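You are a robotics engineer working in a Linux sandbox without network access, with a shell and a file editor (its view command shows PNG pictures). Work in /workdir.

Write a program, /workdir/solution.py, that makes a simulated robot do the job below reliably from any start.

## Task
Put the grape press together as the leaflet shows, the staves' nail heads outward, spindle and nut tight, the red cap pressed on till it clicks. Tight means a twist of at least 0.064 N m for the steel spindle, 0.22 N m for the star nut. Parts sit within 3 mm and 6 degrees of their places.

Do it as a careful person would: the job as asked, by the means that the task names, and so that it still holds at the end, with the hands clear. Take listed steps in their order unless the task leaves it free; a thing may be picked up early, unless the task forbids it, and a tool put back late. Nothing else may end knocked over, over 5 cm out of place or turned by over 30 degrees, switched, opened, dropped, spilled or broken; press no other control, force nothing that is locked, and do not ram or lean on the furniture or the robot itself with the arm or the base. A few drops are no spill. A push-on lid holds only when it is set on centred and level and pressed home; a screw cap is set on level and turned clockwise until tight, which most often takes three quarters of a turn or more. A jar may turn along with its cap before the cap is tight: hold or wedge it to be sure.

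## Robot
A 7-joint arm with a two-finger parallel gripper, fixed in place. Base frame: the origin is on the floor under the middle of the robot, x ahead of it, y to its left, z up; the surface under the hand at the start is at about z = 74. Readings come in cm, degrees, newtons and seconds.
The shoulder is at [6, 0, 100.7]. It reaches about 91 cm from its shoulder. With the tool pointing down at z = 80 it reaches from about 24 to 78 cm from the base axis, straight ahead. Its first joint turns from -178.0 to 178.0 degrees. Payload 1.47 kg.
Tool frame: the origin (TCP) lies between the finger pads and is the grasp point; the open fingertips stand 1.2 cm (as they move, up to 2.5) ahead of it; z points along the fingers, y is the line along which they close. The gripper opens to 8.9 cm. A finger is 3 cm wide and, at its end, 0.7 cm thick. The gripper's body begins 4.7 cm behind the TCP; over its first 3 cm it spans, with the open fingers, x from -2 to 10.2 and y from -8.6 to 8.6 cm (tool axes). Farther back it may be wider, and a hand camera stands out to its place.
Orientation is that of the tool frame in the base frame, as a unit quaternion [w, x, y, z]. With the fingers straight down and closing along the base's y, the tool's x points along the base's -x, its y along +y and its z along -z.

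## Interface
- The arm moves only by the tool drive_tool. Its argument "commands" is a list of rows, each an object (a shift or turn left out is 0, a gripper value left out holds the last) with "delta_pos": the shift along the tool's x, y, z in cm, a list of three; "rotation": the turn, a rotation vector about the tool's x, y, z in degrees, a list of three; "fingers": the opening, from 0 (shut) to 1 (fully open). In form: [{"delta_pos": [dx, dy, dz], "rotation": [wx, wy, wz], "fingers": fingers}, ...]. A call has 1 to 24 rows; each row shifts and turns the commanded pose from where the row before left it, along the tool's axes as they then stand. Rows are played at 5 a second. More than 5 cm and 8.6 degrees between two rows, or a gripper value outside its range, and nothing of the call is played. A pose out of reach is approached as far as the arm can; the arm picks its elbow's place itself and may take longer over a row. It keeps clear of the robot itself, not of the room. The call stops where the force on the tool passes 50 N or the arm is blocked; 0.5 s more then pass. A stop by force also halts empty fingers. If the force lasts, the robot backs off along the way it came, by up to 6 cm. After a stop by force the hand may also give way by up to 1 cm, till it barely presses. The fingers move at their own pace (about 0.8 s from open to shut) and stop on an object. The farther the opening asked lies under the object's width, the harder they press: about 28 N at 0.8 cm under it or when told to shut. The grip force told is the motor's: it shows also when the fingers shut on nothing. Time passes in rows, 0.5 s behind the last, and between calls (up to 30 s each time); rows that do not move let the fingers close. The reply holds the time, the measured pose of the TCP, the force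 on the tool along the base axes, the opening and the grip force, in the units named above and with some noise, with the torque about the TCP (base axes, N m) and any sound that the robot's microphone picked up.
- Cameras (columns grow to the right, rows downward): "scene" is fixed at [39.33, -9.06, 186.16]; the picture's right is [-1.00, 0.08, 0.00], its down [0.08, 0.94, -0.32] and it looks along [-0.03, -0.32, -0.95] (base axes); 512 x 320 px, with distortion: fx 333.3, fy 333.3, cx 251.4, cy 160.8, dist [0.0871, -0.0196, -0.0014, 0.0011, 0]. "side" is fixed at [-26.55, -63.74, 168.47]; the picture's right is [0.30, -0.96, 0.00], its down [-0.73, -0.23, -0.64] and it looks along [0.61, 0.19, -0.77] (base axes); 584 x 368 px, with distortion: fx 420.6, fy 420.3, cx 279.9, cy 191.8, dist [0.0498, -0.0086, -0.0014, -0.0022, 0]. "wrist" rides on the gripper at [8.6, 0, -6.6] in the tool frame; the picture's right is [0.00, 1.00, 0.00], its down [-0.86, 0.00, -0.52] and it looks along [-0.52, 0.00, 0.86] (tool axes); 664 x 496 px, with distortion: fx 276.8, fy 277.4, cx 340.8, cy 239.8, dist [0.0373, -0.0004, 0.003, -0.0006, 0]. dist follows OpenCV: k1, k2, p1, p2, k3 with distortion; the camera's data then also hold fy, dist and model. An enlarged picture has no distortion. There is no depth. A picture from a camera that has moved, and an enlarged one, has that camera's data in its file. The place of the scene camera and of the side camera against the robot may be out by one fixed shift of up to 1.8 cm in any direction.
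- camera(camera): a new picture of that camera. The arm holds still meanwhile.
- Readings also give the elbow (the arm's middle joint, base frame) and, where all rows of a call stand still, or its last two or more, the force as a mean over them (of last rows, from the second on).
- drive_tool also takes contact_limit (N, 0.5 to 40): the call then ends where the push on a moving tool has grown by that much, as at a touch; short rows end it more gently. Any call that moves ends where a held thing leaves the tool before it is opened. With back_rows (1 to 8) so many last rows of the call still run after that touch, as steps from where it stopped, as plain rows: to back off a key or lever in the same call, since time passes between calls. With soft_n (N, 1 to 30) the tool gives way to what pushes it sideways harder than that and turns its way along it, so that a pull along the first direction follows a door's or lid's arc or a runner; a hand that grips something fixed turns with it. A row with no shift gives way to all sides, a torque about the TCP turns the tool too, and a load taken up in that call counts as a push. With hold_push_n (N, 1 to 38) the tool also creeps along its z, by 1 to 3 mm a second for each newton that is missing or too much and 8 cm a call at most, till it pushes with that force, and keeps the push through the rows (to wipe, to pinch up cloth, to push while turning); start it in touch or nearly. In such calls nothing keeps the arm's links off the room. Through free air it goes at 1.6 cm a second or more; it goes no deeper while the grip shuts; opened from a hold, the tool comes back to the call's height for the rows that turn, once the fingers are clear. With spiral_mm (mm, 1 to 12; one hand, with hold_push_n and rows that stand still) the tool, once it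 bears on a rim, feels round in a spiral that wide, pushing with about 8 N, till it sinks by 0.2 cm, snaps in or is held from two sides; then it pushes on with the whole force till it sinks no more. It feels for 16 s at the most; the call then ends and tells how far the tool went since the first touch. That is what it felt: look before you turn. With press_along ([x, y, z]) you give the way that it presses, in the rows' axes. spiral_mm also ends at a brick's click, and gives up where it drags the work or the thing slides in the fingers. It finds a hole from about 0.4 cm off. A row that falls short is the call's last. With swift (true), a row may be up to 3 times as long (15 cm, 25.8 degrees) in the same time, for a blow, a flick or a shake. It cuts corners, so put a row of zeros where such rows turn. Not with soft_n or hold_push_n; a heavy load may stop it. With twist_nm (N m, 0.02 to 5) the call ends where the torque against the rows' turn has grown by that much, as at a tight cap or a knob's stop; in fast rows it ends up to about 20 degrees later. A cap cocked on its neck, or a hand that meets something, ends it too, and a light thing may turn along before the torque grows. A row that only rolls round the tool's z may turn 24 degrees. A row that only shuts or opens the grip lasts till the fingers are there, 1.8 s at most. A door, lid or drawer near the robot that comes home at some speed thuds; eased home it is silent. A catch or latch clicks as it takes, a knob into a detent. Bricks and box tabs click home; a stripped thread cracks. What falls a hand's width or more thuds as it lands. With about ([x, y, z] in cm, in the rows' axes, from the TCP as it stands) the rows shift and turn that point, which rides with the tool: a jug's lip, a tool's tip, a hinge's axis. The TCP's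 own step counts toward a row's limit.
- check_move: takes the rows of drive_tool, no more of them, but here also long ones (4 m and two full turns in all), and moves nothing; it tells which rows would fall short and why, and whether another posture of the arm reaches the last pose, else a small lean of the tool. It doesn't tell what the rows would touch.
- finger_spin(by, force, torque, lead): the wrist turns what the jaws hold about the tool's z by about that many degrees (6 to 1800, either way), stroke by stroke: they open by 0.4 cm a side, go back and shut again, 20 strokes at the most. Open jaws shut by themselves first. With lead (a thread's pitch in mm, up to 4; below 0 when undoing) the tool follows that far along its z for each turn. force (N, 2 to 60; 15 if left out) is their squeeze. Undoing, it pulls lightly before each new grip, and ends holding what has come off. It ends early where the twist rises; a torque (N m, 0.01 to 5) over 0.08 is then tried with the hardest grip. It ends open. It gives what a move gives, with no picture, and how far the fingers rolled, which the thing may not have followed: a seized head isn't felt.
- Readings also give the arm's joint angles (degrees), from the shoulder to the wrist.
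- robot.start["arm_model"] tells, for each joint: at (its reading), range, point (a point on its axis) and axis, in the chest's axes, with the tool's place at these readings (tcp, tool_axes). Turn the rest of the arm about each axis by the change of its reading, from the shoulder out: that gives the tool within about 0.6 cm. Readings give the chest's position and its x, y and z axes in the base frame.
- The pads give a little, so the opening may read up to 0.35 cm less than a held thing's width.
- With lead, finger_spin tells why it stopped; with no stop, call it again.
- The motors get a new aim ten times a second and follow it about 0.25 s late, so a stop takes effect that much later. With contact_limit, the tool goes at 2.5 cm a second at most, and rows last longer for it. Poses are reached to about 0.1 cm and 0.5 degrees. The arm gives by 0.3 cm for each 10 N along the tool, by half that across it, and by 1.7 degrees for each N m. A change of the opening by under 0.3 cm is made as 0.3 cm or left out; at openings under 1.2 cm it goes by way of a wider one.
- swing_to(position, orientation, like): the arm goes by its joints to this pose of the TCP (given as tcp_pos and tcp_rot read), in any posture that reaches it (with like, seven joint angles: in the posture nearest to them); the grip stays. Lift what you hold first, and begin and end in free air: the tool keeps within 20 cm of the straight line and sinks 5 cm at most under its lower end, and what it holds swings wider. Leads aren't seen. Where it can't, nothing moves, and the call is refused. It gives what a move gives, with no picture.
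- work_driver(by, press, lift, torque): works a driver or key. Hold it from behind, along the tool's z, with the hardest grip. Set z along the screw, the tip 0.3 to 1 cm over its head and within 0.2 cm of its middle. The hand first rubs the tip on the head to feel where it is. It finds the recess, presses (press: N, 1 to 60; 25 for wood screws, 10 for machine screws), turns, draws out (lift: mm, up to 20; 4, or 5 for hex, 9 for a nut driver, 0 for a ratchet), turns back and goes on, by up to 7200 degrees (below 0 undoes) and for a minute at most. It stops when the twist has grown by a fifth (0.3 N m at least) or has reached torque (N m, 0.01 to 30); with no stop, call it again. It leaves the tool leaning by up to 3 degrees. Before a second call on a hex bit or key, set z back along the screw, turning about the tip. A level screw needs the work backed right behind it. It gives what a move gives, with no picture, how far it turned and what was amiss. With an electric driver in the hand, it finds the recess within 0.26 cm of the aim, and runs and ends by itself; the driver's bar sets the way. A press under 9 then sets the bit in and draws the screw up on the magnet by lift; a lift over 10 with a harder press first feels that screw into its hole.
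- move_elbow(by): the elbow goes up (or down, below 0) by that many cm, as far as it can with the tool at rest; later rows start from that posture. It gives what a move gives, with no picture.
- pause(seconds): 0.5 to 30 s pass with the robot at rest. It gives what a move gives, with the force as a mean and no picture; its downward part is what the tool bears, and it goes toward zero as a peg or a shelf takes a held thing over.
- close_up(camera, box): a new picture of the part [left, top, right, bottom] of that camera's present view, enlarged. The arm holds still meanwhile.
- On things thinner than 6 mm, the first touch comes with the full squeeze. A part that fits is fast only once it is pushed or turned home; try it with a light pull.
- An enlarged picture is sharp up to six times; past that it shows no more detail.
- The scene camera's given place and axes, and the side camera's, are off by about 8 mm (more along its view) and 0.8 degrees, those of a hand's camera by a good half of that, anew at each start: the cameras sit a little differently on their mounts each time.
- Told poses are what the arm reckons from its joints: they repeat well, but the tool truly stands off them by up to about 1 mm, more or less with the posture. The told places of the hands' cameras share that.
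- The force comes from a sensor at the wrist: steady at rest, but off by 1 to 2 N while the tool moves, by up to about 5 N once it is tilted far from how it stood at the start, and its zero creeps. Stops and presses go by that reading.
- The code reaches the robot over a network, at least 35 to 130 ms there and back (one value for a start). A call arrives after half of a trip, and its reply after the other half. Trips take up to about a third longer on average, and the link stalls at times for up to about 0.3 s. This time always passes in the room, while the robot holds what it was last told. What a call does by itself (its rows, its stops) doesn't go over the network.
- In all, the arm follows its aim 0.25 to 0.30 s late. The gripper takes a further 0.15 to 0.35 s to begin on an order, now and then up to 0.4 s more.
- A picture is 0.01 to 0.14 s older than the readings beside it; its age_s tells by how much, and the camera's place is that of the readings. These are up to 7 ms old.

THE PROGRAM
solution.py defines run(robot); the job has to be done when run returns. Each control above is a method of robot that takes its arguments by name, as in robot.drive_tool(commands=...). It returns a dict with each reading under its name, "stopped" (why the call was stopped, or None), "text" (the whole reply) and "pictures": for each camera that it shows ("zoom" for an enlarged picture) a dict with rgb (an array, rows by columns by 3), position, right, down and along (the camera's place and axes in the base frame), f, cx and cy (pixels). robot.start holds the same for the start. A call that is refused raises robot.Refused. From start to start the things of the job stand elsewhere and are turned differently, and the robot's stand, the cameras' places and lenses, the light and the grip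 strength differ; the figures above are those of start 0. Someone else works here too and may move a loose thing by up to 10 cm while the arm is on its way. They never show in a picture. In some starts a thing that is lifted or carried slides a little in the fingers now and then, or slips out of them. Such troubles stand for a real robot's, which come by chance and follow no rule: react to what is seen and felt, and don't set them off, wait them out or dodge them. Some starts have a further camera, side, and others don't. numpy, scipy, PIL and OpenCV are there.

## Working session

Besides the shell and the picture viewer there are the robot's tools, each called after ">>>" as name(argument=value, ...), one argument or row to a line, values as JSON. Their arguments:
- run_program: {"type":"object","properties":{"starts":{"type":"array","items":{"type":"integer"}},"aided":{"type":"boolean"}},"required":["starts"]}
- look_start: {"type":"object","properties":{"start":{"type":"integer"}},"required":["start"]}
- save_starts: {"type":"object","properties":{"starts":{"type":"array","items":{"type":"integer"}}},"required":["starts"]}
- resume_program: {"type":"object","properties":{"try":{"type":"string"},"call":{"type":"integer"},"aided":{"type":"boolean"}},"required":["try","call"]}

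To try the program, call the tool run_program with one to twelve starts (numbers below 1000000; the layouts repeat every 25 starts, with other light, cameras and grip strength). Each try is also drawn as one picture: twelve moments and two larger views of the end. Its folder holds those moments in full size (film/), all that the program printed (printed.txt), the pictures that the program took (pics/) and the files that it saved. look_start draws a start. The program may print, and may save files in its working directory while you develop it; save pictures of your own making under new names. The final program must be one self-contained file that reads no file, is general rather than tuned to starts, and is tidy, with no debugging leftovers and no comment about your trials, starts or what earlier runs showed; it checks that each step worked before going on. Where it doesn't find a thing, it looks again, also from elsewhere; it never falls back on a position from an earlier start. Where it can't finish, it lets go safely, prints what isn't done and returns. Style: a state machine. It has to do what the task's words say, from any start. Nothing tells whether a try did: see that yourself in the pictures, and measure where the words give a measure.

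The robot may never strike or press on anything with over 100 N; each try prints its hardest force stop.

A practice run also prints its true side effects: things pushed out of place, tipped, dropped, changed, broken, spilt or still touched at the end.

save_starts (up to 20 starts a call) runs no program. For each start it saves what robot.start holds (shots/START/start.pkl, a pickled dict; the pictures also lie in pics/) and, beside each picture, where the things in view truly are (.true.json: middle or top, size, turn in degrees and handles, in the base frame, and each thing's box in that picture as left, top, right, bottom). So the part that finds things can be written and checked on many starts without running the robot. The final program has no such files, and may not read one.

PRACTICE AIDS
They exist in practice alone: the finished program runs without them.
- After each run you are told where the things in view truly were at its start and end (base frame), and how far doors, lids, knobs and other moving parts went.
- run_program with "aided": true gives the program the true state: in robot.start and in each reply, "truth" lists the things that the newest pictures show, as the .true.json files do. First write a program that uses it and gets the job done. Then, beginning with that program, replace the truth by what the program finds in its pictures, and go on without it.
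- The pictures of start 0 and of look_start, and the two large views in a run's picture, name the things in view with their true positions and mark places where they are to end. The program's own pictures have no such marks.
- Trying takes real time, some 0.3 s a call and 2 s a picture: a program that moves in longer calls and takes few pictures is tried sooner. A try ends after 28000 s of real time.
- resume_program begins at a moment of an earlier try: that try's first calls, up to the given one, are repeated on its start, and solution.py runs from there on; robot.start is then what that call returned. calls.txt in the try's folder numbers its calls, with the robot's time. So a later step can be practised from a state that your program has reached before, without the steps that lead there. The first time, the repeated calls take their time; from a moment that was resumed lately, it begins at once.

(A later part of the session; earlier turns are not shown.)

```bash
cd /workdir/dev && cat p0_head.py p5_arm.py
```

```text
"""Assembles the grape press, step by step as its leaflet shows.

Lengths are in cm, angles in degrees, poses are 4x4 matrices in the base frame.
"""
from itertools import product

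import cv2
import numpy as np
from scipy import ndimage
from scipy.optimize import least_squares
from scipy.spatial import ConvexHull
from scipy.spatial.transform import Rotation

TABLE = 74.0


# ---------------------------------------------------------------- poses

def pose(p=(0, 0, 0), R=np.eye(3)):
    T = np.eye(4)
    T[:3, :3], T[:3, 3] = R, p
    return T


def shift(x=0.0, y=0.0, z=0.0):
    return pose((x, y, z))


def turn(x=0.0, y=0.0, z=0.0):
    return pose(R=Rotation.from_rotvec([x, y, z], degrees=True).as_matrix())


def flat(x, y, z, yaw=0.0):
    """The pose of a thing that stands upright."""
    return shift(x, y, z) @ turn(z=yaw)


def nudge(d):
    """A small motion from three shifts and a rotation vector."""
    return pose(d[:3], Rotation.from_rotvec(d[3:6], degrees=True).as_matrix())


def inv(T):
    return pose(-T[:3, :3].T @ T[:3, 3], T[:3, :3].T)


def apply(T, P):
    return np.asarray(P, float) @ T[:3, :3].T + T[:3, 3]


def rotvec(T):
    return Rotation.from_matrix(T[:3, :3]).as_rotvec(degrees=True)


def yaw_of(T):
    return np.degrees(np.arctan2(T[1, 0] - T[0, 1], T[0, 0] + T[1, 1]))


def tilt_of(T):
    return np.degrees(np.arccos(np.clip(T[2, 2], -1, 1)))


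def wrap(a, period=360.0):
    return (a + period / 2) % period - period / 2


def unit(v):
    return v / np.maximum(np.linalg.norm(v, axis=-1, keepdims=True), 1e-12)


DOWN = turn(y=180)


# ---------------------------------------------------------------- the arm

FULL_OPENING = 8.9
STRAIGHT_WRIST = 23  # from this outward lean on, a sideways lean would swing the wrist round


class Trouble(Exception):
    """A step did not go as planned."""


class Dropped(Trouble):
    """The thing in the hand has left it."""


class Chain:
    """The arm's joints: where they put the tool, and which angles reach a pose."""

    def __init__(self, start):
        model = start["arm_model"]
        chest = pose(start["chest position"], np.array(start["chest axes"]).T)
        self.zero, self.range = np.array(model["at"]), np.array(model["range"])
        self.points = apply(chest, model["point"])
        self.axes = unit(np.array(model["axis"]) @ chest[:3, :3].T)
        self.tool = chest @ pose(model["tcp"], Rotation.from_matrix(np.array(model["tool_axes"]).T).as_matrix())
        self.shoulder = self.points[0]

    def forward(self, Q):
        """Tool poses, joint places and joint axes for rows of joint angles."""
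        T, step = np.tile(np.eye(4), (2, len(Q), 1, 1))
        places, axes = [], []
        for point, axis, angle in zip(self.points, self.axes, np.radians(Q - self.zero).T):
            places.append(T[:, :3, :3] @ point + T[:, :3, 3])
            axes.append(T[:, :3, :3] @ axis)
            step[:, :3, :3] = Rotation.from_rotvec(angle[:, None] * axis).as_matrix()
            step[:, :3, 3] = point - step[:, :3, :3] @ point
            T = T @ step
        return T @ self.tool, np.stack(places, 1), np.stack(axes, 1)

    def polar(self, T):
        """Bearing, distance, height, outward lean, sideways lean and roll of tool poses."""
        d = T[..., :2, 3] - self.shoulder[:2]
        c, s = np.moveaxis(unit(d), -1, 0)[..., None]
        out, side, up = c * T[..., 0, :3] + s * T[..., 1, :3], c * T[..., 1, :3] - s * T[..., 0, :3], T[..., 2, :3]
        lean = unit(np.stack([out[..., 2], side[..., 2]], -1)) * np.degrees(np.arccos(np.clip(-up[..., 2:], -1, 1)))
        roll = np.degrees(np.arctan2(side[..., 0] + out[..., 1], side[..., 1] - out[..., 0]))
        return np.stack([np.degrees(np.arctan2(d[..., 1], d[..., 0])), np.linalg.norm(d, axis=-1), T[..., 2, 3],
                         lean[..., 0], lean[..., 1], wrap(roll + 180)], -1)

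    def from_polar(self, bearing, distance, height, outward=0.0, sideways=0.0, roll=0.0):
        return (flat(*self.shoulder[:2], height, bearing) @ shift(distance)
                @ turn(sideways, -outward) @ DOWN @ turn(z=roll - 180))

    def distance(self, T):
        return np.linalg.norm(T[..., :2, 3] - self.shoulder[:2], axis=-1)

    def wrist(self, T):
        """Where the forearm ends, from the shoulder, when the arm stretches least."""
        z = T[..., :3, 2]
        W = T[..., :3, 3] - 24.67 * z - self.shoulder
        return W - 7.6 * unit(W - (W * z).sum(-1, keepdims=True) * z)

    def spare(self, T):
        """How much reach is left at tool poses."""
        span = np.linalg.norm(self.wrist(T), axis=-1)
        return np.minimum(64.5 - span, span - 20)

    def forearm(self, T):
        """A frame at the forearm's end, its z towards the raised elbow, and the forearm's box in it."""
        z = T[:3, 2]
        neck = T[:3, 3] - 24.67 * z - self.shoulder
        side = unit(np.cross((0, 0, 1), neck))
        offset = under = unit(np.cross(side, z))
        for _ in range(2):
            W = neck + 7.6 * offset
            span = np.linalg.norm(W)
            angle = np.arccos(np.clip((span ** 2 + 35.1 ** 2 - 29.8 ** 2) / (2 * span * 35.1), -1, 1))
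            up = unit(Rotation.from_rotvec(side * angle).apply(-W))
            across = up - (up @ z) * z
            offset = unit(across * np.sign(across @ under) + 0.1 * under)
        side = unit(np.cross(up, np.cross(side, up)))
        return pose(W + self.shoulder, np.c_[np.cross(side, up), side, up]), np.array([(-6, 6, -7, 7, -5, 30)])

    def solve(self, goals):
        """Joint angles for tool poses, elbow up, and whether each is reached with room to spare."""
        goals = np.array(goals)
        Q = np.array([(p[0], p[1] - 40, 0, 200 - 1.8 * p[1], 0, 60 - p[3], p[5]) for p in map(self.polar, goals)])
        Q[:, 3] = np.maximum(Q[:, 3], 65)
        for _ in range(40):
            T, places, axes = self.forward(Q)
            turned = Rotation.from_matrix(goals[:, :3, :3] @ T[:, :3, :3].transpose(0, 2, 1)).as_rotvec()
            error = np.c_[(goals[:, :3, 3] - T[:, :3, 3]) / 30, turned][..., None]
            Jt = np.concatenate([np.cross(axes, T[:, None, :3, 3] - places) / 30, axes], 2)
            J = Jt.transpose(0, 2, 1)
            Ji = Jt @ np.linalg.inv(J @ Jt + 2e-4 * np.eye(6))
            ease = -np.radians(Q * (0, 0, 0.3, 0, 0.1, 0, 0))[..., None]
            step = (Ji @ (error - J @ ease) + ease)[..., 0]
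            Q += np.degrees(step) * np.minimum(1, 0.35 / np.maximum(np.abs(step).max(1, keepdims=True), 1e-9))
            Q[:, 3] = np.maximum(Q[:, 3], 27)
        within = ((Q > self.range[:, 0] + 8) & (Q < self.range[:, 1] - 8)).all(1)
        return Q, within & (np.linalg.norm(error[..., 0], axis=1) < 0.004)


class Arm:
    """The robot's controls, with the commanded pose (aim), the last readings and the load, as (kind, pose in the hand)."""

    def __init__(self, robot):
        self.robot, self.chain, self.mount = robot, Chain(robot.start), MOUNT
        self.heard, self.load = [], None
        self.read(robot.start)
        self.aim = self.tool

    def read(self, reply):
        self.reply = reply
        self.tool = pose(reply["tcp_pos"], Rotation.from_quat(np.roll(reply["tcp_rot"], -1)).as_matrix())
        self.force = np.array(reply.get("mean force", reply["ft_force"]), float)
        self.twist, self.width, self.joints = reply["moment"][2], reply["gripper_width"], np.array(reply["joint angles"])
        if reply.get("heard"):
            self.heard.append(str(reply["heard"]))
        stopped = reply.get("stopped")
        if self.load and stopped and "left the tool" in stopped:
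            self.load, self.aim = None, self.tool
            raise Dropped("it slipped out of the fingers")
        return stopped

    def follow(self, poses, **options):
        """Plays one row for each pose. Returns why the robot stopped early, or None."""
        for first in range(0, len(poses), 24):
            part = [self.aim] + list(poses[first:first + 24])
            steps = [inv(a) @ b for a, b in zip(part, part[1:])]
            rows = [{"delta_pos": s[:3, 3].tolist(), "rotation": rotvec(s).tolist()} for s in steps]
            stopped = self.read(self.robot.drive_tool(commands=rows, **options))
            miss = inv(part[-1]) @ self.tool
            if not stopped and "hold_push_n" not in options and (np.linalg.norm(miss[:3, 3]) > 2.5 or np.linalg.norm(rotvec(miss)) > 12):
                self.aim = self.tool
                raise Trouble("the arm fell short of its aim")
            self.aim = self.tool if stopped or "hold_push_n" in options else part[-1]
            if stopped:
                return stopped
        return None

    def line(self, *goals, step=4.5, angle=8.0, **options):
        """Straight moves through the goals, in rows of at most `step` cm and `angle` degrees."""
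        poses = [self.aim]
        for goal in goals:
            start = poses[-1]
            way, spin = goal[:3, 3] - start[:3, 3], rotvec(inv(start) @ goal)
            n = int(np.ceil(max(np.linalg.norm(way) / step, np.linalg.norm(spin) / angle, 1e-6)))
            poses += [shift(*(way * k / n)) @ start @ turn(*(spin * k / n)) for k in range(1, n + 1)]
        return self.follow(poses[1:], **options)

    def roll(self, by, angle=22.5, sink=0.0, **options):
        n = int(np.ceil(abs(by) / angle))
        return self.follow([self.aim @ flat(0, 0, sink * k / n, by * k / n) for k in range(1, n + 1)], **options)

    def rest(self, rows=2, **options):
        return self.follow([self.aim] * rows, **options)

    def fingers(self, width):
        self.read(self.robot.drive_tool(commands=[{"fingers": float(np.clip(width / FULL_OPENING, 0, 1))}]))

    def raise_elbow(self):
        if abs(self.joints[2]) > 25:
            self.read(self.robot.move_elbow(by=20))

    def twisted(self):
        """Whether the elbow or the wrist has swung round into a posture that is not planned for."""
        return abs(self.joints[2]) > 70 or abs(self.joints[4]) > 115

    def untwist(self):
        """Takes up the usual posture again, high over the table, where shoulder and wrist are straight and turn freely."""
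        high = self.chain.from_polar(self.chain.polar(self.aim)[0], 58, TABLE + 40, 50)
        rows = int((high[2, 3] - self.aim[2, 3]) / 4)
        if rows > 0:
            self.read(self.robot.drive_tool(commands=[{"delta_pos": (4 * self.aim[2, :3]).tolist()}] * rows))
        for like in (self.joints, self.chain.solve([high])[0][0]):
            self.aim = self.tool
            self.read(self.robot.swing_to(position=high[:3, 3].tolist(), like=like.tolist(),
                                          orientation=np.roll(Rotation.from_matrix(high[:3, :3]).as_quat(), 1).tolist()))
        self.aim = self.tool

    def settle(self):
        """Lets the arm come to rest in free air, and counts further moves from where it really is."""
        self.rest(1)
        self.aim = self.tool

    def picture(self):
        self.settle()
        return View(self.robot.camera(camera="wrist")["pictures"]["wrist"], self.tool[:3, 3], self.mount, self.width)
```

```bash
cd /workdir/dev && cat p6_world.py p7_eyes.py
```

```text
# ---------------------------------------------------------------- what stands where, and room to move

class Thing:
    """One thing on the table. Its pose is None while it is unknown or in the hand, and doubtful if it may lie otherwise.

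    `hint` is where it was lost, `barren` lists the places where a close look did not show it,
    and `failures` counts the steps that went wrong with it.
    """

    def __init__(self, kind):
        self.kind, self.base, self.local, self.doubtful = kind, None, None, kind is SPOUT
        self.hint, self.barren, self.failures = None, [], 0

    @property
    def pose(self):
        return self.local if self.base is None else self.base.pose @ self.local

    @property
    def middle(self):
        return apply(self.pose, self.kind.centre)

    def put(self, T, base=None):
        """Sets the pose. With a base, the thing follows when that is found elsewhere."""
        self.base, self.local = base, T if base is None else inv(base.pose) @ T


def summits(P, cell=0.3):
    """The highest of the points over each cell of the table."""
    P = P[np.argsort(-P[:, 2])]
    return P[np.unique(np.round(P[:, :2] / cell) @ (10000, 1), return_index=True)[1]]


def corners(boxes):
    B = boxes.reshape(-1, 3, 2)
    return np.concatenate([B[:, (0, 1, 2), (i, j, k)] for i in (0, 1) for j in (0, 1) for k in (0, 1)])


def rise(T, boxes, P, margin):
    """How far boxes in the frame T must go straight up to stand a margin clear above the points."""
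    C = apply(T, corners(boxes))
    low, high = C.min(0) - 1.8 * margin, C.max(0) + 1.8 * margin
    P = P[(P > low).all(1) & (P[:, :2] < high[:2]).all(1)]
    Q, down = apply(inv(T), P), np.where(np.abs(T[2, :3]) < 1e-6, 1e-6, -T[2, :3])
    ends = np.sort((boxes.reshape(-1, 3, 2) + (-margin, margin)) / down[:, None], 2)
    Q = (Q / down).astype(np.float32)
    most = 0.0
    for enter, leave in ends.transpose(0, 2, 1):
        last = (leave - Q).min(1)
        most = last[last > (enter - Q).max(1)].max(initial=most)
    return float(most)


def arch(z):
    """The lowest concave curve over the values."""
    z, i = np.array(z, float), 0
    while i < len(z) - 1:
        j = i + 1 + int(((z[i + 1:] - z[i]) / np.arange(1, len(z) - i)).argmax())
        z[i:j + 1], i = np.linspace(z[i], z[j], j - i + 1), j
    return z


class World:
    """The things as last seen, and the free room between them."""

    def __init__(self, chain):
        self.chain, self.outline = chain, None
        self.pan, self.leaflet, self.rack, self.stand = Thing(PAN), Thing(LEAFLET), Thing(RACK), Thing(STAND)
        self.parts = [Thing(kind) for kind in (SPINDLE, GRID, BOARD, BOARD, HOOP, CUP, PLATE, NUT, CAP, SPOUT, *[STAVE] * 10)]

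    def known(self, *skip):
        return [thing for thing in (self.pan, self.leaflet, self.rack, self.stand, *self.parts)
                if thing.local is not None and thing not in skip]

    def riders(self, base):
        return [thing for thing in self.parts if thing.base is base]

    def points(self, *skip):
        return summits(np.vstack([np.zeros((1, 3))] + [apply(t.pose, t.kind.dots) for t in self.known(*skip)]))

    def covers(self, kind, T, *skip):
        """The meshes, with their poses, that may hide some of a thing at a pose."""
        return [(other.kind.mesh, other.pose) for other in self.known(self.leaflet, *skip)
                if np.linalg.norm(other.middle - apply(T, kind.centre)) < other.kind.radius + kind.radius + 8]

    def on_table(self, p):
        """How far inside the table's edge a place is."""
        return cv2.pointPolygonTest(self.outline, (float(p[0]), float(p[1])), True)

    def level(self, p):
        """The height of the flat surface at a place."""
        if self.rack.local is not None:
            x, y, _ = apply(inv(self.rack.pose), p)
            if abs(x) < 5.5 and -17 < y < 12:
                return TABLE + 2.05
        if self.pan.local is not None:
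            x, y, _ = apply(inv(self.pan.pose), p)
            if -9.9 < x < 19.7 and abs(y) < 9.8:
                return TABLE + (8.6 if np.hypot(x, y) < 9 else 1.0)
        return TABLE

    def sunk(self, P):
        """How deep points lie in the table, the rack or the pan's board."""
        depth = TABLE - P[:, 2].min()
        for base, (x0, x1, y0, y1) in ((self.rack, (-5.5, 5.5, -17, 12)), (self.pan, (-9.9, 19.7, -9.8, 9.8))):
            x, y, z = apply(inv(base.pose), P).T
            depth = max(depth, np.min([x - x0, x1 - x, y - y0, y1 - y, 0.9 - z], 0).max())
        return depth

    def lift(self, T, width, P, load=None, floor=TABLE, sag=0.0, margin=1.2):
        """How far the tool must go up for the arm and its load, hanging lower by `sag`, to clear the points and the floor."""
        frames = [(T, hand_boxes(width)), self.chain.forearm(T)]
        if load:
            frames.append((shift(z=-sag) @ T @ load[1], load[0].bounds))
        return max(max(rise(F, boxes, P, margin), floor + margin - apply(F, corners(boxes))[:, 2].min())
                   for F, boxes in frames)

    def route(self, start, goal, width, load=None):
        """Tool poses up from the start, round the shoulder over everything and down to the goal."""
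        chain, P = self.chain, self.points()
        a, b = chain.polar(start), chain.polar(goal)
        b[0] = a[0] + wrap(b[0] - a[0])
        pace = np.array([1 / 4.2 * np.radians(max(a[1], b[1])), 1 / 4.2, 1 / 4.2, 1 / 7.8, 1 / 7.8, 1 / 7.8])
        far = np.linalg.norm(start[:2, 3] - goal[:2, 3]) > 12
        for pull, lean in ((0, 0), (4, 0), (0, 15), (8, 0), (4, 15), (0, 30), (14, 0), (10, 20), (20, 10)):
            t = np.linspace(0, 1, int(2.5 * np.linalg.norm((b - a) * pace) + pull + lean / 2) + 2)
            Q = a + np.outer(t, b - a) + np.outer(np.minimum(1, 4 * np.minimum(t, 1 - t)), (0, -pull, 0, lean, 0, 0))
            if max(a[3], b[3]) > STRAIGHT_WRIST and max(abs(a[4]), abs(b[4])) > 13:
                Q[:, 3:5] = np.transpose([np.interp(t, (0, 0.5, 1), (a[k], via, b[k])) for k, via in ((3, 12), (4, 0))])
            Q[:, 2] += [self.lift(chain.from_polar(*q), width, P, load, TABLE + 7 * (far and 0.2 < u < 0.8), 1.6 * (far and u < 0.9))
                        for q, u in zip(Q, t)]
            Q[1:-1, 2] = ndimage.maximum_filter1d(Q[:, 2], 3)[1:-1]
            Q[:, 2] = arch(Q[:, 2])
            steps = np.diff(Q, axis=0) * pace
            way = np.r_[0, np.cumsum(np.maximum(np.linalg.norm(steps[:, :3], axis=1), np.linalg.norm(steps[:, [0, 3, 4, 5]], axis=1)))]
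            marks = np.linspace(0, way[-1], int(way[-1]) + 2)
            poses = [chain.from_polar(*q) for q in np.stack([np.interp(marks, way, column) for column in Q.T], 1)]
            if chain.spare(np.array(poses[1:-1] + [goal])).min() > -0.1:
                up, down = poses[0][2, 3] - start[2, 3] > 0.2, poses[-1][2, 3] - goal[2, 3] > 0.2
                return poses[:1] * 2 * int(up) + poses[1:] + [poses[-1], goal] * int(down)
        raise Trouble("there is no free way for the arm")

    def vantage(self, point, roll, width, away=11.0):
        """A tool pose with about this roll from which the camera sees a point from near by."""
        P, bearing = self.points(), self.chain.polar(shift(*point) @ DOWN)[0]
        for lean in range(0, 61, 10):
            T = self.chain.from_polar(bearing, 50, 0, lean, 0, roll * (1 - lean / 80))
            T = shift(*(point - apply(T, (1.5, 0, away)))) @ T
            T = shift(z=self.lift(T, width, P)) @ T
            if self.chain.spare(T) > 1.5:
                return T
        raise Trouble("a place is out of the camera's reach")

    def hover(self, T, width):
        """A tool pose a little back from a grip, leaning outward if need be, from which the camera sees the thing."""
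        P, pivot = self.points(), flat(*T[:3, 3], self.chain.polar(T)[0])
        for lean in (0, 8, 16, -8, 24, -16, 32, -24, 40, -32):
            H = shift(z=1.5) @ pivot @ turn(y=-lean) @ inv(pivot) @ T @ shift(z=-5)
            H = shift(z=self.lift(H, width, P)) @ H
            if self.chain.spare(H) > 0.5:
                return H
        raise Trouble("a place is out of the camera's reach")

    def free_spots(self, thing, rest, near, avoid=()):
        """Poses on the bare table, in easy reach, where a thing could be set down in a resting pose."""
        grid = plane_grid(self.chain.shoulder, 160, 2.0, TABLE)
        taken = np.ones(grid.shape[:2], np.uint8)
        cv2.fillConvexPoly(taken, np.int32((self.outline[:, 0] - grid[0, 0, :2]) * 2), 0)
        cells = np.int32(np.round((np.vstack([self.points(thing), *avoid]) - grid[0, 0])[:, :2] * 2).clip(0, 320))
        taken[cells[:, 1], cells[:, 0]] = 1
        room = ndimage.distance_transform_edt(1 - taken) / 2
        places = grid[::4, ::4].reshape(-1, 3)
        distance = np.linalg.norm(places[:, :2] - self.chain.shoulder[:2], axis=1)
        places = places[(distance > 36) & (distance < 65) & (room[::4, ::4].ravel() > 1)]
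        spins = [turn(z=a) @ rest for a in range(0, 360, 30)]
        feet = np.array([apply(S, summits(thing.kind.dots, 1.0))[:, :2] for S in spins])
        cells = np.int32(np.round((places[:, None, None, :2] + feet - grid[0, 0, :2]) * 2).clip(0, 320))
        gap = room[cells[..., 1], cells[..., 0]].min(2)
        cost = np.linalg.norm(places - near, axis=1) / 8 - np.minimum(gap.mean(1), 6) + 99 * (gap.max(1) < 1.5)
        chosen = []
        for k in np.argsort(cost)[:np.count_nonzero(cost < 50)]:
            if len(chosen) < 3 and all(np.linalg.norm(places[k] - places[j]) > 7 for j in chosen):
                chosen.append(k)
        return [[shift(*places[k]) @ S for S, g in zip(spins, gap[k]) if g >= 1.5] for k in chosen]


# ---------------------------------------------------------------- choosing a grip

class Station:
    """Equally good poses of a thing at which the hand is to take it or let it go, with one of the grips.

    The hand may let go up to `drop` above them, is best rolled by about `roll` and leans by `lean` at most.
    """

    def __init__(self, world, thing, poses, grips, drop=0.0, roll=0.0, lean=70.0):
        self.world, self.kind, self.poses, self.grips, self.drop = world, thing.kind, poses, grips, drop
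        self.points, self.ways = world.points(thing), {}
        self.tools = np.array(poses)[None] @ np.array([G for G, _, _ in grips])[:, None]
        _, _, _, outward, sideways, rolls = np.moveaxis(world.chain.polar(self.tools), -1, 0)
        slant = np.abs(self.tools[..., 2, 1])
        last_joint = np.abs(rolls - sideways * (1 + np.minimum(outward, 20) / 40))
        self.bounds = (np.abs(rolls - roll) / 250 + np.maximum(last_joint - 145, 0) / 20 + np.abs(sideways) / 50
                       + np.maximum(-outward / 30, outward / 150) + 2 * slant)
        hands = {width: corners(hand_boxes(width)) for width in {width for _, width, _ in grips}}
        lowest = np.array([(T[:, 2, :3] @ hands[width].T).min(1) + T[:, 2, 3] for T, (_, width, _) in zip(self.tools, grips)])
        span = np.linalg.norm(world.chain.wrist(self.tools), axis=-1)
        cramped = (outward > STRAIGHT_WRIST) & ((np.abs(sideways) > 13) | (span < 28 + 6 * (outward > 42)))
        self.bounds[(lowest < TABLE + 0.1) | (np.maximum(np.abs(rolls), last_joint) > 165) | (np.abs(sideways) > 55) | (outward < -50) | cramped
                    | (self.tools[..., 2, 2] > -np.cos(np.radians(lean))) | (slant > 0.65)
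                    | (world.chain.spare(self.tools) < 0.3)] = np.inf

    def best(self, g):
        """The best way to use grip g here, as (cost, tool pose, the thing's pose, opening), or None."""
        if g not in self.ways:
            self.ways[g] = self.try_grip(g)
        return self.ways[g]

    def try_grip(self, g):
        G, width, _ = self.grips[g]
        world, best, fits = self.world, None, {}
        Q, shut = apply(inv(G), self.kind.dots)[:, None], np.vstack([hand_boxes(width + 0.25), hand_boxes(width + 1.2)])
        if ((Q > shut[:, ::2]) & (Q < shut[:, 1::2])).all(2).any():
            return None
        for k in np.argsort(self.bounds[g]):
            cost, T = self.bounds[g, k], self.tools[g, k]
            if cost == np.inf or best and cost > best[0] - 0.15:
                break
            for opening, extra in ((min(width + 1.6, 8.8), 0.0), (min(width + 0.8, 8.8), 0.2), (min(width + 2.6, 8.8), 0.5)):
                boxes, attitude = np.vstack([hand_boxes(opening), hand_boxes(width)[:4]]), (opening, *T[2, :3].round(2))
                if attitude not in fits:
                    fits[attitude] = rise(T, hand_boxes(opening - 0.5), apply(self.poses[k], self.kind.dots), 0.0) == 0
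                if best and cost + extra > best[0] or not fits[attitude] or apply(T, corners(boxes))[:, 2].min() < TABLE + 0.1:
                    continue
                above = rise(T, boxes, self.points, 0.25)
                F, forearm = world.chain.forearm(T)
                if above > self.drop + 0.01 or rise(F, forearm, self.points, 0.5) or apply(F, corners(forearm))[:, 2].min() < TABLE:
                    continue
                lift = world.lift(T, opening, self.points, None if self.kind is PAN else (self.kind, inv(G)))
                spare = world.chain.spare(shift(z=lift) @ T)
                tight = rise(T, boxes, self.points, 0.8) > above + 0.7
                total = cost + extra + 0.5 * above + 0.6 * tight + 0.25 * max(2.5 - spare, 0)
                if spare > 0.1 and (best is None or total < best[0]):
                    best = total, T, self.poses[k], opening
        return best


class Plan:
    """A grip with the tool's poses and openings for taking a thing and for letting it go."""

    def __init__(self, grip, loose, take, leave):
        self.grip, self.width, _ = grip
        _, self.take, self.source, self.opening = take
        _, self.leave, self.target, self.release = leave
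        self.loose, self.least = loose, 0.35 if loose else self.width - 0.55


def choose_grip(source, target):
    """The easiest grip that works at both stations, or None."""
    grips = source.grips
    own = np.array([cost for _, _, cost in grips])
    bounds = own + source.bounds.min(1) + target.bounds.min(1)
    found, stations = [], sorted((target, source), key=lambda station: -len(station.ways))
    for g in np.argsort(bounds):
        if bounds[g] == np.inf or len(found) >= 12 or found and bounds[g] > min(f[0] for f in found) - 0.2:
            break
        if all(station.best(g) for station in stations):
            take, leave = source.best(g), target.best(g)
            found.append((own[g] + take[0] + leave[0], Plan(grips[g], grips is not source.kind.grips, take, leave)))
    for _, plan in sorted(found, key=lambda f: f[0]):
        if source.world.chain.solve([plan.take, plan.leave])[1].all():
            return plan
    return None


# ---------------------------------------------------------------- keeping the world in step with the pictures

ROUND_FAR = ((0, 55), (-28, 55), (28, 55))
ROUND_NEAR = ((22, 40), (-22, 40))
ROUND_WIDE = ((-55, 50), (55, 50))


class Eyes:
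    """Moves the wrist camera about, and finds and follows things in its pictures."""

    def __init__(self, arm, world):
        self.arm, self.world, self.tone = arm, world, None

    def travel(self, goal):
        """Goes to a tool pose over everything that is in the way."""
        arm = self.arm
        for again in (False, True):
            stopped = arm.line(*self.world.route(arm.aim, goal, arm.width, arm.load))
            if stopped:
                raise Trouble(f"the arm did not get through ({stopped})")
            arm.raise_elbow()
            if again or not arm.twisted():
                break
            arm.untwist()

    def look(self):
        return classify(self.arm.picture(), self.tone)

    def overview(self, bearing, stops):
        """Pictures of the table from high up, at bearings and distances round the shoulder."""
        views = []
        for aside, distance in stops:
            self.travel(self.arm.chain.from_polar(bearing + aside, distance, TABLE + 38, 31))
            views.append(self.arm.picture())
        if self.tone is None:
            self.tone = table_tone(views)
        return [classify(view, self.tone) for view in views]

    def inspect(self, point, rolls=(-75, 75), away=13.0):
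        """Pictures of a place from several sides."""
        views = []
        for roll in sorted(rolls, key=lambda r: abs(r - self.arm.joints[6])):
            self.travel(self.world.vantage(point, roll, self.arm.width, away))
            views.append(self.look())
        return views

    def covers(self, kind, T, *skip):
        load = self.arm.load
        return self.world.covers(kind, T, *skip) + ([(load[0].mesh, self.arm.tool @ load[1])] if load else [])

    def shape(self, thing):
        """The kind to search for: the rack is known by the staves that stand in it."""
        if thing is self.world.rack:
            return rack_kind(SLOTS if thing.local is None else [stave.local for stave in self.world.riders(thing)])
        return thing.kind

    def seeds(self, thing, search, near=None):
        """Places on the table where the pictures show a thing's colour and no known thing accounts for it."""
        kind = search.kind
        return [p for p in search.seeds(TABLE + min(apply(kind.rests[0], kind.centre)[2], 4))
                if self.world.on_table(p) > 0.5 and (near is None or np.linalg.norm((p - near)[:2]) < 14)
                and all(np.linalg.norm((p - q)[:2]) > 3 for q in thing.barren)]

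    def searcher(self, thing, views):
        others = self.world.known(thing, *self.world.riders(thing))
        return Search(self.shape(thing), views, [(other.kind, other.pose) for other in others])

    def search(self, thing, views, ways=1, near=None):
        """The pose that the pictures bear out best, among the first ways in which the thing can lie, or None."""
        world, search = self.world, self.searcher(thing, views)
        kind, best = search.kind, (0.75, None)
        found = [f for p in self.seeds(thing, search, near)[:6] for f in search.around(
            (p[0], p[1], world.level(p) if thing in world.parts else TABLE), kind.rests[:ways], 0.7 * kind.radius + 1)]
        for score, T in sorted(found, key=lambda f: -f[0])[:2 + len(kind.rests[:ways])]:
            shown = [view for view, _ in search.best_views(apply(T, kind.centre))]
            covers = self.covers(kind, T, thing, *world.riders(thing))
            T, share = fit_pose(kind.mesh, T, shown, (1, 1, 0.05, 0.1, 0.1, 5), WIDE, covers)
            if score > 0.2 and score + share > best[0]:
                best = score + share, T
        return best[1]

    def make_out(self, thing, search, places):
        """The pose of a part that may lie at any slant near one of the places; None if no pose is borne out."""
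        kind, world, random = thing.kind, self.world, np.random.default_rng(0)
        fellows = [other.middle for other in world.known(thing) if other.kind is kind]

        def rate(T, bonus=0.0, sigma=(0.6, 0.6, 0.5, 10, 10, 10)):
            views = [view for view, _ in search.best_views(apply(T, kind.centre))]
            covers = self.covers(kind, T, thing)
            T, share = fit_pose(kind.mesh, T, views, sigma, (0.9, 0.7) + WIDE + FINE[-1:], covers)
            taken = any(np.linalg.norm(apply(T, kind.centre) - p) < 1 for p in fellows)
            sunk = max(world.sunk(apply(T, kind.mesh.V)) - 0.2, 0)
            colour = search.match([T], 0)[0][0]
            marks = nail_score(kind, T, views, covers) + thread_score(kind, T, views, covers)
            return share + 0.4 * colour + 0.15 * marks + bonus - taken - 0.4 * sunk, T

        rated = [] if thing.local is None else [rate(thing.pose, 0.12 if thing.base else 0.0)]
        for p in places:
            rated += [rate(T) for _, T in search.around((p[0], p[1], world.level(p)), kind.rests, 3.0)[:6]]
            rated += [rate(T) for T in search.anyhow(p, 4.5, world.points(thing), 24)]
        middle = shift(*kind.bounds.reshape(3, 2).mean(1))
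        for size in (1.0, 1.0, 0.6, 0.4):
            for T in leaders(kind, rated, 3):
                jolts = [nudge(size * random.normal(0, (0.5, 0.5, 0.5, 14, 14, 14))) for _ in range(5)]
                rated += [rate(T @ middle @ J @ inv(middle)) for J in jolts + [turn(x=180), turn(y=180), turn(z=180)]]
        for T in leaders(kind, rated, 3):
            rated.append(rate(kind.settled(T, world.level(apply(T, kind.centre))), 0.06, (0.6, 0.6, 0.03, 0.2, 0.2, 10)))
        merit, T = max(rated, key=lambda f: f[0], default=(0, None))
        return T if merit > 0.85 else None

    def refit(self, thing, views, sigma, reaches, T=None, frame=None):
        """A thing's pose after fitting it to the pictures, and whether they really show it there."""
        T, kind = thing.pose if T is None else T, thing.kind
        covers = self.covers(kind, T, thing)
        T, share = fit_pose(kind.mesh, T, views, sigma, reaches, covers, frame)
        colour = max(colour_share(kind, T, view, covers) for view in views)
        return T, share if colour > 0.25 or share > 0.7 else 0.0

    def follow(self, base, views, sigma=(0.5, 0.5, 0.03, 0.05, 0.05, 2)):
        """Refits the pan, the rack or the stand with what stands firmly in it. False if it is not there."""
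        riders = [thing for thing in self.world.riders(base) if base is not self.world.pan or thing.kind is SPINDLE]
        mesh = base.kind.mesh.joined([(thing.kind.mesh, thing.local) for thing in riders])
        covers = self.covers(base.kind, base.pose, base, *riders)
        for reaches in (FINE, WIDE + FINE[-1:]):
            T, share = fit_pose(mesh, base.pose, views, sigma, reaches, covers, base.pose)
            if share > (0.62 if reaches is FINE else 0.45):
                base.put(flat(*T[:2, 3], TABLE, yaw_of(T)))
                return True
        return False

    def held(self, view, in_doubt):
        """Where the load is in the hand, allowing for a slide or a swing between the pads; None if it is not seen."""
        kind, start = self.arm.load[0], view.tool @ self.arm.load[1]
        pads = view.tool @ shift(z=tip(self.arm.width) - 0.6)
        T, share = fit_pose(kind.mesh, start, [view], (0.25, 0.03, 0.1, 0.7, 3, 0.7), FINE, frame=pads)
        if share < (0.55 if in_doubt else 0.35):
            down, best = -pads[2, :3] * (1, 0, 1), share
            for slide, swing in product(np.arange(0, 2.5, 0.45), (0, -10, 10, -22, 22, -35, 35)):
                frame = pads @ turn(y=swing)
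                U, other = fit_pose(kind.mesh, frame @ shift(*slide * down) @ inv(pads) @ start, [view],
                                    (0.4, 0.03, 0.3, 1, 6, 1), WIDE + FINE[-1:], frame=frame)
                x, y, z = apply(inv(pads) @ U, kind.dots).T
                gripped = np.abs(y[(np.abs(x) < 1.4) & (z < 0.1)]).max(initial=0) > self.arm.width / 2 - 0.1
                merit = other - 0.12 - 0.1 * np.linalg.norm((inv(pads) @ U @ inv(start) @ pads)[:3, 3]) - 0.002 * abs(swing)
                if gripped and merit > best:
                    T, share, best = U, other, merit
        return inv(view.tool) @ T if share > 0.25 else None
```

```bash
cd /workdir/dev && sed -n 1,340p p8_job.py
```

```text
# ---------------------------------------------------------------- the job

TOUCH = 4.0
GIVE = 0.015
EASY_REACH = 61.0
PATIENCE = 8
NUT_TWIST = 0.32
PROBES = np.array([(0, 0), (0, 0), (0.14, 0), (-0.14, 0), (0, 0.14), (0, -0.14), (0.25, 0.1), (-0.25, 0.1)])
STUBBY = (GRID, PLATE, NUT, CAP, SPOUT)
ANGULAR = (STAVE, BOARD, NUT, SPOUT)


def likes(kind, T):
    """The poses in which a thing looks the same; of a round thing on its side, those with a nearly level x axis."""
    if kind.round and 10 < tilt_of(T) < 170:
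        level_x = np.degrees(np.arctan2(-T[2, 0], T[2, 1]))
        return [T @ turn(z=level_x + slant) @ S for S in kind.same[::9] for slant in (0, -7, 7, -14, 14)]
    return [T @ S for S in kind.same]


class Seat:
    """Where a kind of thing can go: poses in the frame of a base, or on the table.

    Lowered there, the thing can first touch `mouth` above, and is in once it is less than `play` above.
    The hand may let go up to `drop` above. A fastened thing ends `travel` lower. `swerve` is how far
    the thing keeps along its own x and y, low down and high up, to pass what is in its way.
    """

    def __init__(self, kind, base, places, mouth, play=0.3, drop=0.0, travel=0.0, swerve=((0, 0), (0, 0)), roll=0.0):
        self.kind, self.base, self.places, self.mouth, self.play = kind, base, places, mouth, play
        self.drop, self.travel, self.swerve, self.roll = drop, travel, swerve, roll

    @property
    def frame(self):
        return np.eye(4) if self.base is None else self.base.pose

    def station(self, world, thing, grips):
        poses = [T for place in self.places for T in likes(self.kind, self.frame @ place)]
        lean = 70 if self.base is not world.pan else 25 if self.kind is SPINDLE else 46
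        return Station(world, thing, poses, grips, self.drop, self.roll, lean)

    def holds(self, thing):
        """Whether a thing is in this seat, or on its thread."""
        _, angle, goal = self.kind.offset(thing.pose, self.frame @ self.places[0])
        x, y, z = thing.middle - apply(goal, self.kind.centre)
        return np.hypot(x, y) < 0.3 and -self.travel - 0.5 < z < 0.3 and (tilt_of(thing.pose) if self.travel else angle) < 5


def on_table(kind, places):
    """A seat on the bare table, where the first touch is the end of the way."""
    return Seat(kind, None, places, 0.5, play=2.0)


def leaflet_steps(world):
    """The seats on the press in the leaflet's order; of the staves and the boards, the farther ones first."""
    pan = world.pan

    def far_first(places):
        return sorted(places, key=lambda T: -world.chain.distance(pan.pose @ T @ shift(y=2)))

    return [Seat(SPINDLE, pan, [shift(z=6.95)], 0.1, travel=0.9, roll=-90),
            Seat(GRID, pan, [shift(z=7.0)], 14.25, drop=3.0),
            *(Seat(STAVE, pan, [T], 1.6, drop=1.15)
              for T in far_first([turn(z=18 + 36 * k) @ flat(5.78, 0, 7.0, 90) for k in range(10)])),
            Seat(HOOP, pan, [shift(z=14.2)], 1.6),
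            *(Seat(BOARD, pan, [T], 7.2, swerve=((0, 0.12), (0, -0.3))) for T in far_first([flat(0, 0, 8.6, 0), flat(0, 0, 8.6, 180)])),
            Seat(PLATE, pan, [shift(z=16.6)], 4.65),
            Seat(NUT, pan, [shift(z=18.63)], 2.62, travel=1.03, roll=-90),
            Seat(CAP, pan, [shift(z=20.37)], 0.88, travel=0.12),
            Seat(CUP, pan, [shift(15.97, 0, 1.08)], 0.6),
            Seat(SPOUT, pan, [shift(10.5, 0, 6.25)], 1.55, swerve=((0, 0), (0.6, 0)))]


class Job:
    """The state machine. Each state is a method that returns the next state, or None at the end."""

    def __init__(self, robot):
        self.arm = Arm(robot)
        self.world = World(self.arm.chain)
        self.eyes = Eyes(self.arm, self.world)
        scene = robot.start["pictures"]["scene"]
        eye, along = np.array(scene["position"]), np.array(scene["along"])
        self.bearing = self.arm.chain.polar(shift(*eye + along * (TABLE - eye[2]) / along[2]) @ DOWN)[0]
        self.views, self.steps, self.done, self.amiss, self.restart = [], None, [], [], self.survey
        self.thing = self.seat = self.origin = self.plan = self.place = self.lost = self.examined = None
        self.aside, self.free_force = np.zeros(2), np.zeros(3)
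        self.setbacks = self.tries = self.moves = 0

    def run(self):
        state = self.survey
        while state:
            try:
                state = state()
            except (Trouble, self.arm.robot.Refused) as trouble:
                state = self.troubled(state, trouble)

    # ---- getting to know the table

    def survey(self):
        """Finds the press and the leaflet."""
        arm, world = self.arm, self.world
        arm.line(shift(z=max(TABLE + 38 - arm.aim[2, 3], 0)) @ arm.aim)
        self.views = self.eyes.overview(self.bearing, ROUND_FAR + (ROUND_WIDE if self.setbacks else ()))
        world.outline = table_outline(self.views)
        pan = None if world.outline is None else self.eyes.search(world.pan, self.views)
        if pan is None:
            raise Trouble("the press is not to be seen")
        world.pan.put(flat(*pan[:2, 3], TABLE, yaw_of(pan)))
        world.leaflet.put(find_leaflet(self.views, world.pan.pose))
        return self.calibrate

    def calibrate(self):
        """Measures how the camera sits on the hand, by looking at the pan from all sides."""
        arm, world = self.arm, self.world
        bearing, distance = arm.chain.polar(world.pan.pose @ DOWN)[:2]
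        for back, height, lean, roll in ((3, 26.5, 0, 100), (5, 20, 12, 0), (3, 26.5, 0, -100)):
            self.eyes.travel(arm.chain.from_polar(bearing, min(distance, 60) - back, TABLE + height, lean, 0, roll))
            self.views.append(self.eyes.look())
        measured = calibrate(self.views, world.pan.pose)
        if measured is None:
            raise Trouble("the pictures of the pan do not agree")
        arm.mount = measured[0]
        world.pan.put(measured[1])
        for view in self.views:
            view.cam = view.tool @ arm.mount
            classify(view, self.eyes.tone)
        return self.identify

    def identify(self):
        """Finds the rack, the stand and the loose parts, the large ones first."""
        world, eyes = self.world, self.eyes
        self.views = self.views[:-3] + eyes.overview(self.bearing, ROUND_NEAR)
        world.outline = table_outline(self.views)
        world.leaflet.put(find_leaflet(self.views, world.pan.pose))
        for thing in [world.rack, *world.parts[1:4], world.stand, *world.parts[4:10]]:
            thing.put(eyes.search(thing, self.views, None if thing.kind is SPOUT else 1))
            if thing is world.rack and thing.local is not None:
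                for stave, slot in zip(world.parts[10:], SLOTS):
                    stave.put(thing.pose @ slot, thing)
            if thing is world.stand and thing.local is not None:
                world.parts[0].put(thing.pose @ shift(z=0.8), thing)
        if world.rack.local is None or world.stand.local is None:
            raise Trouble("the rack or the spindle's stand is not to be seen")
        self.steps, self.restart, self.setbacks = leaflet_steps(world), self.choose, 0
        return self.choose

    # ---- what to do next

    def choose(self):
        """Picks the next thing to move and its seat."""
        world = self.world
        if len(self.done) == len(self.steps):
            return self.review
        self.moves += 1
        if self.moves > 4 * PATIENCE or self.setbacks > PATIENCE:
            return self.let_go
        if self.lost:
            self.thing, self.lost.hint = self.lost, self.lost.middle
            return self.find
        if world.chain.distance(world.pan.pose) > EASY_REACH + 2.5 and not self.done:
            return self.make_room
        self.seat = self.steps[len(self.done)]
        spare = [thing for thing in world.parts if thing.kind is self.seat.kind and thing not in self.done]
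        self.thing = thing = min(spare, key=self.turn_of)
        if thing.local is None:
            return self.find
        return self.examine if thing.doubtful else self.resume if self.seat.holds(thing) else self.prepare

    def turn_of(self, thing):
        """Orders like parts: one that is lost or lies on the press, then those that gave least trouble, strays first."""
        world = self.world
        if thing.local is None:
            return thing.failures > 1, thing.failures, False, 0
        on_press = np.linalg.norm((thing.middle - world.pan.pose[:3, 3])[:2]) < 9
        return not on_press, thing.failures, thing.base is not None, world.chain.distance(thing.pose)

    def resume(self):
        """Goes on with a thing that is already in its seat."""
        seat, thing = self.seat, self.thing
        goal = seat.frame @ seat.places[0]
        self.place = seat.places[0] @ turn(z=yaw_of(inv(goal) @ thing.pose) if thing.kind is NUT else 0)
        thing.put(shift(z=min(thing.pose[2, 3] - goal[2, 3], 0) * bool(seat.travel)) @ seat.frame @ self.place, seat.base)
        return self.fasten if seat.travel else self.check

    def make_room(self):
        """The press stands too far off: plans to slide it nearer, and first puts aside what is in its way."""
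        world, pan = self.world, self.world.pan.pose
        toward = flat(0, 0, 0, yaw_of(inv(pan)) + world.chain.polar(pan @ DOWN)[0] + 180)
        board, options = rect(-9.93, 19.74, -9.76, 9.76), []
        for aside in range(-40, 41, 10):
            ends = [shift(*apply(toward @ turn(z=aside), (length, 0, 0))) for length in np.arange(1, 16, 0.25)]
            end = next((T for T in ends if world.chain.distance(pan @ T) < EASY_REACH), ends[-1])
            hulls = [cv2.convexHull(np.float32(np.vstack([board, board + T[:2, 3]]))) for T in (np.eye(4), end)]

            def blocks(thing):
                P = apply(inv(pan) @ thing.pose, summits(thing.kind.dots, 0.8))[:, :2]
                now, then = (np.array([-cv2.pointPolygonTest(hull, p, True) for p in P.tolist()]) for hull in hulls)
                return (then < np.minimum(now - 0.1, 0.6 if thing is world.rack else 1.5)).any()

            blocking = [thing for thing in world.known(world.pan) if thing.base is None and blocks(thing)]
            if all(thing in world.parts for thing in blocking):
                options.append((4 * len(blocking) + np.linalg.norm(end[:2, 3]) + 50 * (end is ends[-1]), end, blocking))
        if not options:
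            raise Trouble("the press is out of reach and hemmed in")
        _, end, blocking = min(options, key=lambda option: option[0])
        if not blocking:
            self.thing, self.seat = world.pan, Seat(PAN, None, [pan @ end], 0)
            return self.prepare
        self.thing = blocking[0]
        if self.thing.doubtful:
            return self.examine
        swept = [apply(pan @ shift(*end[:3, 3] * u), PAN.dots) for u in (0.5, 1.0, 1.3)]
        spots = world.free_spots(self.thing, self.thing.kind.rests[0], self.thing.middle, swept)
        self.seat = on_table(self.thing.kind, [T for spot in spots for T in spot])
        return self.prepare

    def find(self):
        """Looks for a thing that is not where it was: near that place first, then over the whole table."""
        world, eyes, thing = self.world, self.eyes, self.thing
        self.arm.fingers(FULL_OPENING)
        for near, stops in ((thing.hint, None), (None, ROUND_FAR + ROUND_NEAR), (None, ROUND_WIDE)):
            if stops or near is not None:
                views = eyes.overview(self.bearing, stops) if stops else eyes.inspect(near, away=22)
                T = eyes.search(thing, views, None if thing in world.parts else 1, near)
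                if T is None and thing in world.parts:
                    search = eyes.searcher(thing, views)
                    T = eyes.make_out(thing, search, eyes.seeds(thing, search, near)[:3])
                if T is not None:
                    thing.put(T)
                    thing.doubtful, self.lost = thing in world.parts, None
                    return self.choose
        thing.barren = []
        raise Trouble(f"the {thing.kind.name} is not to be seen")

    def examine(self):
        """Makes out from near by how a thing lies."""
        eyes, thing, place = self.eyes, self.thing, self.thing.middle
        self.arm.fingers(FULL_OPENING)
        views = eyes.inspect(place, np.array([-80, 0, 80]) + (0, 35, -35)[self.setbacks % 3], 11)
        thing.put(eyes.make_out(thing, eyes.searcher(thing, views), [place]))
        thing.doubtful, self.examined = False, thing
        if thing.local is None:
            thing.hint, thing.barren = place, thing.barren + [place]
        return self.choose

    def prepare(self):
        """Chooses a grip; if none works both at the thing and at its seat, a place to set it down between."""
        world, thing, seat = self.world, self.thing, self.seat
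        grips = thing.kind.grips
        if not seat.places:
            raise Trouble("there is no free place on the table")
        source = Station(world, thing, likes(thing.kind, thing.pose), grips)
        self.plan = choose_grip(source, seat.station(world, thing, grips))
        if self.plan is None and thing is not world.pan:
            self.seat, self.plan = next(self.detours(source), (seat, None))
        if self.plan is None:
            raise Trouble(f"there is no way to grip the {thing.kind.name}")
        self.place, self.tries = inv(self.seat.frame) @ self.plan.target, 0
        self.arm.heard.clear()
        return self.approach

    def stopovers(self):
        """Seats in which the thing could wait: a free slot of the rack, the stand, or a free place on the table."""
        world, thing, kind = self.world, self.thing, self.thing.kind
        if kind is STAVE:
            P = world.points(thing, world.rack)[:, :2]
            free = [S for S in SLOTS if np.linalg.norm(P - (world.rack.pose @ S)[:2, 3], axis=1).min() > 2]
            for S in sorted(free, key=lambda S: world.chain.distance(world.rack.pose @ S)):
                yield Seat(kind, world.rack, [S, S @ turn(z=180)], 1.25)
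        if kind is SPINDLE:
            yield Seat(kind, world.stand, [shift(z=0.8)], 3.75)
        for rest in kind.rests[kind in (STAVE, SPINDLE):]:
            for spot in world.free_spots(thing, rest, thing.middle):
                yield on_table(kind, spot)

    def detours(self, source):
        """Stopovers with the plans to get there, those first from which the seat is the fewest moves away."""
        world, thing, kind = self.world, self.thing, self.thing.kind
        stops = {stop: None for stop in self.stopovers()}
        goals, reached = [self.seat.station(world, thing, kind.grips)], []
        while goals:
            linked = []
            for stop in [stop for stop in stops if stop not in reached]:
                stops[stop] = stops[stop] or stop.station(world, thing, kind.grips)
                onward = next(filter(None, (choose_grip(stops[stop], goal) for goal in goals)), None)
                if onward:
                    linked.append(stop)
                    plan = choose_grip(source, Station(world, thing, likes(kind, onward.source), kind.grips))
                    yield from [(stop, plan)] if plan else ()
            for stop in linked:
                plan = choose_grip(source, stops[stop])
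                yield from [(stop, plan)] if plan else ()
            goals, reached = [stops[stop] for stop in linked], reached + linked
        if kind in ANGULAR:
            loose = Station(world, thing, [thing.pose], loosened(kind.grips))
            for stop in [stop for stop in stops if stop.base is None]:
                plan = choose_grip(loose, stop.station(world, thing, loose.grips))
                yield from [(stop, plan)] if plan else ()

    # ---- taking a thing

    def approach(self):
        """Hovers over the thing and makes sure of its pose."""
        arm, world, eyes, thing, plan = self.arm, self.world, self.eyes, self.thing, self.plan
        arm.fingers(plan.opening)
        eyes.travel(world.hover(plan.take, plan.opening))
        views, before = [eyes.look()], thing.pose
        base = thing if thing is world.pan else thing.base
        if base and not eyes.follow(base, views):
            self.lost = base
            return self.choose
        if thing is not world.pan:
            sure = base or thing is self.examined
            sigma = (0.15, 0.15, 0.03, 1.5, 1.5, 1.5) if sure else (0.5, 0.5, 0.03, 0.2, 0.2, 4)
            T, share = eyes.refit(thing, views, sigma, FINE if sure else WIDE + FINE[-1:])
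            if share < (0.6 if base is world.rack else 0.35):
                thing.hint, thing.doubtful = thing.middle, True
                if base is not world.rack:
                    thing.put(None)
                return self.choose
            thing.put(T, base)
        gap, angle, _ = thing.kind.offset(thing.pose, before)
        if gap > 0.6 or angle > 8:
            return self.choose
        plan.source = thing.kind.offset(plan.source, thing.pose)[2]
        plan.take = plan.source @ plan.grip
        return self.grasp

    def grasp(self):
        """Goes down gently, shuts the fingers and checks that they hold the right width."""
        arm, world, thing, plan = self.arm, self.world, self.thing, self.plan
        self.eyes.travel(shift(z=max(world.lift(plan.take, plan.opening, world.points()), 2.0)) @ plan.take)
        stopped = arm.line(plan.take, step=0.6, contact_limit=TOUCH)
        if stopped and arm.tool[2, 3] > plan.take[2, 3] + 0.25:
            raise Trouble(f"the fingers met something on their way to the {thing.kind.name}")
        arm.fingers(0 if plan.loose else plan.width - (0.35 if thing.kind is CUP else 1.0))
        if not plan.least < arm.width < plan.width + 0.35:
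            arm.fingers(plan.opening)
```

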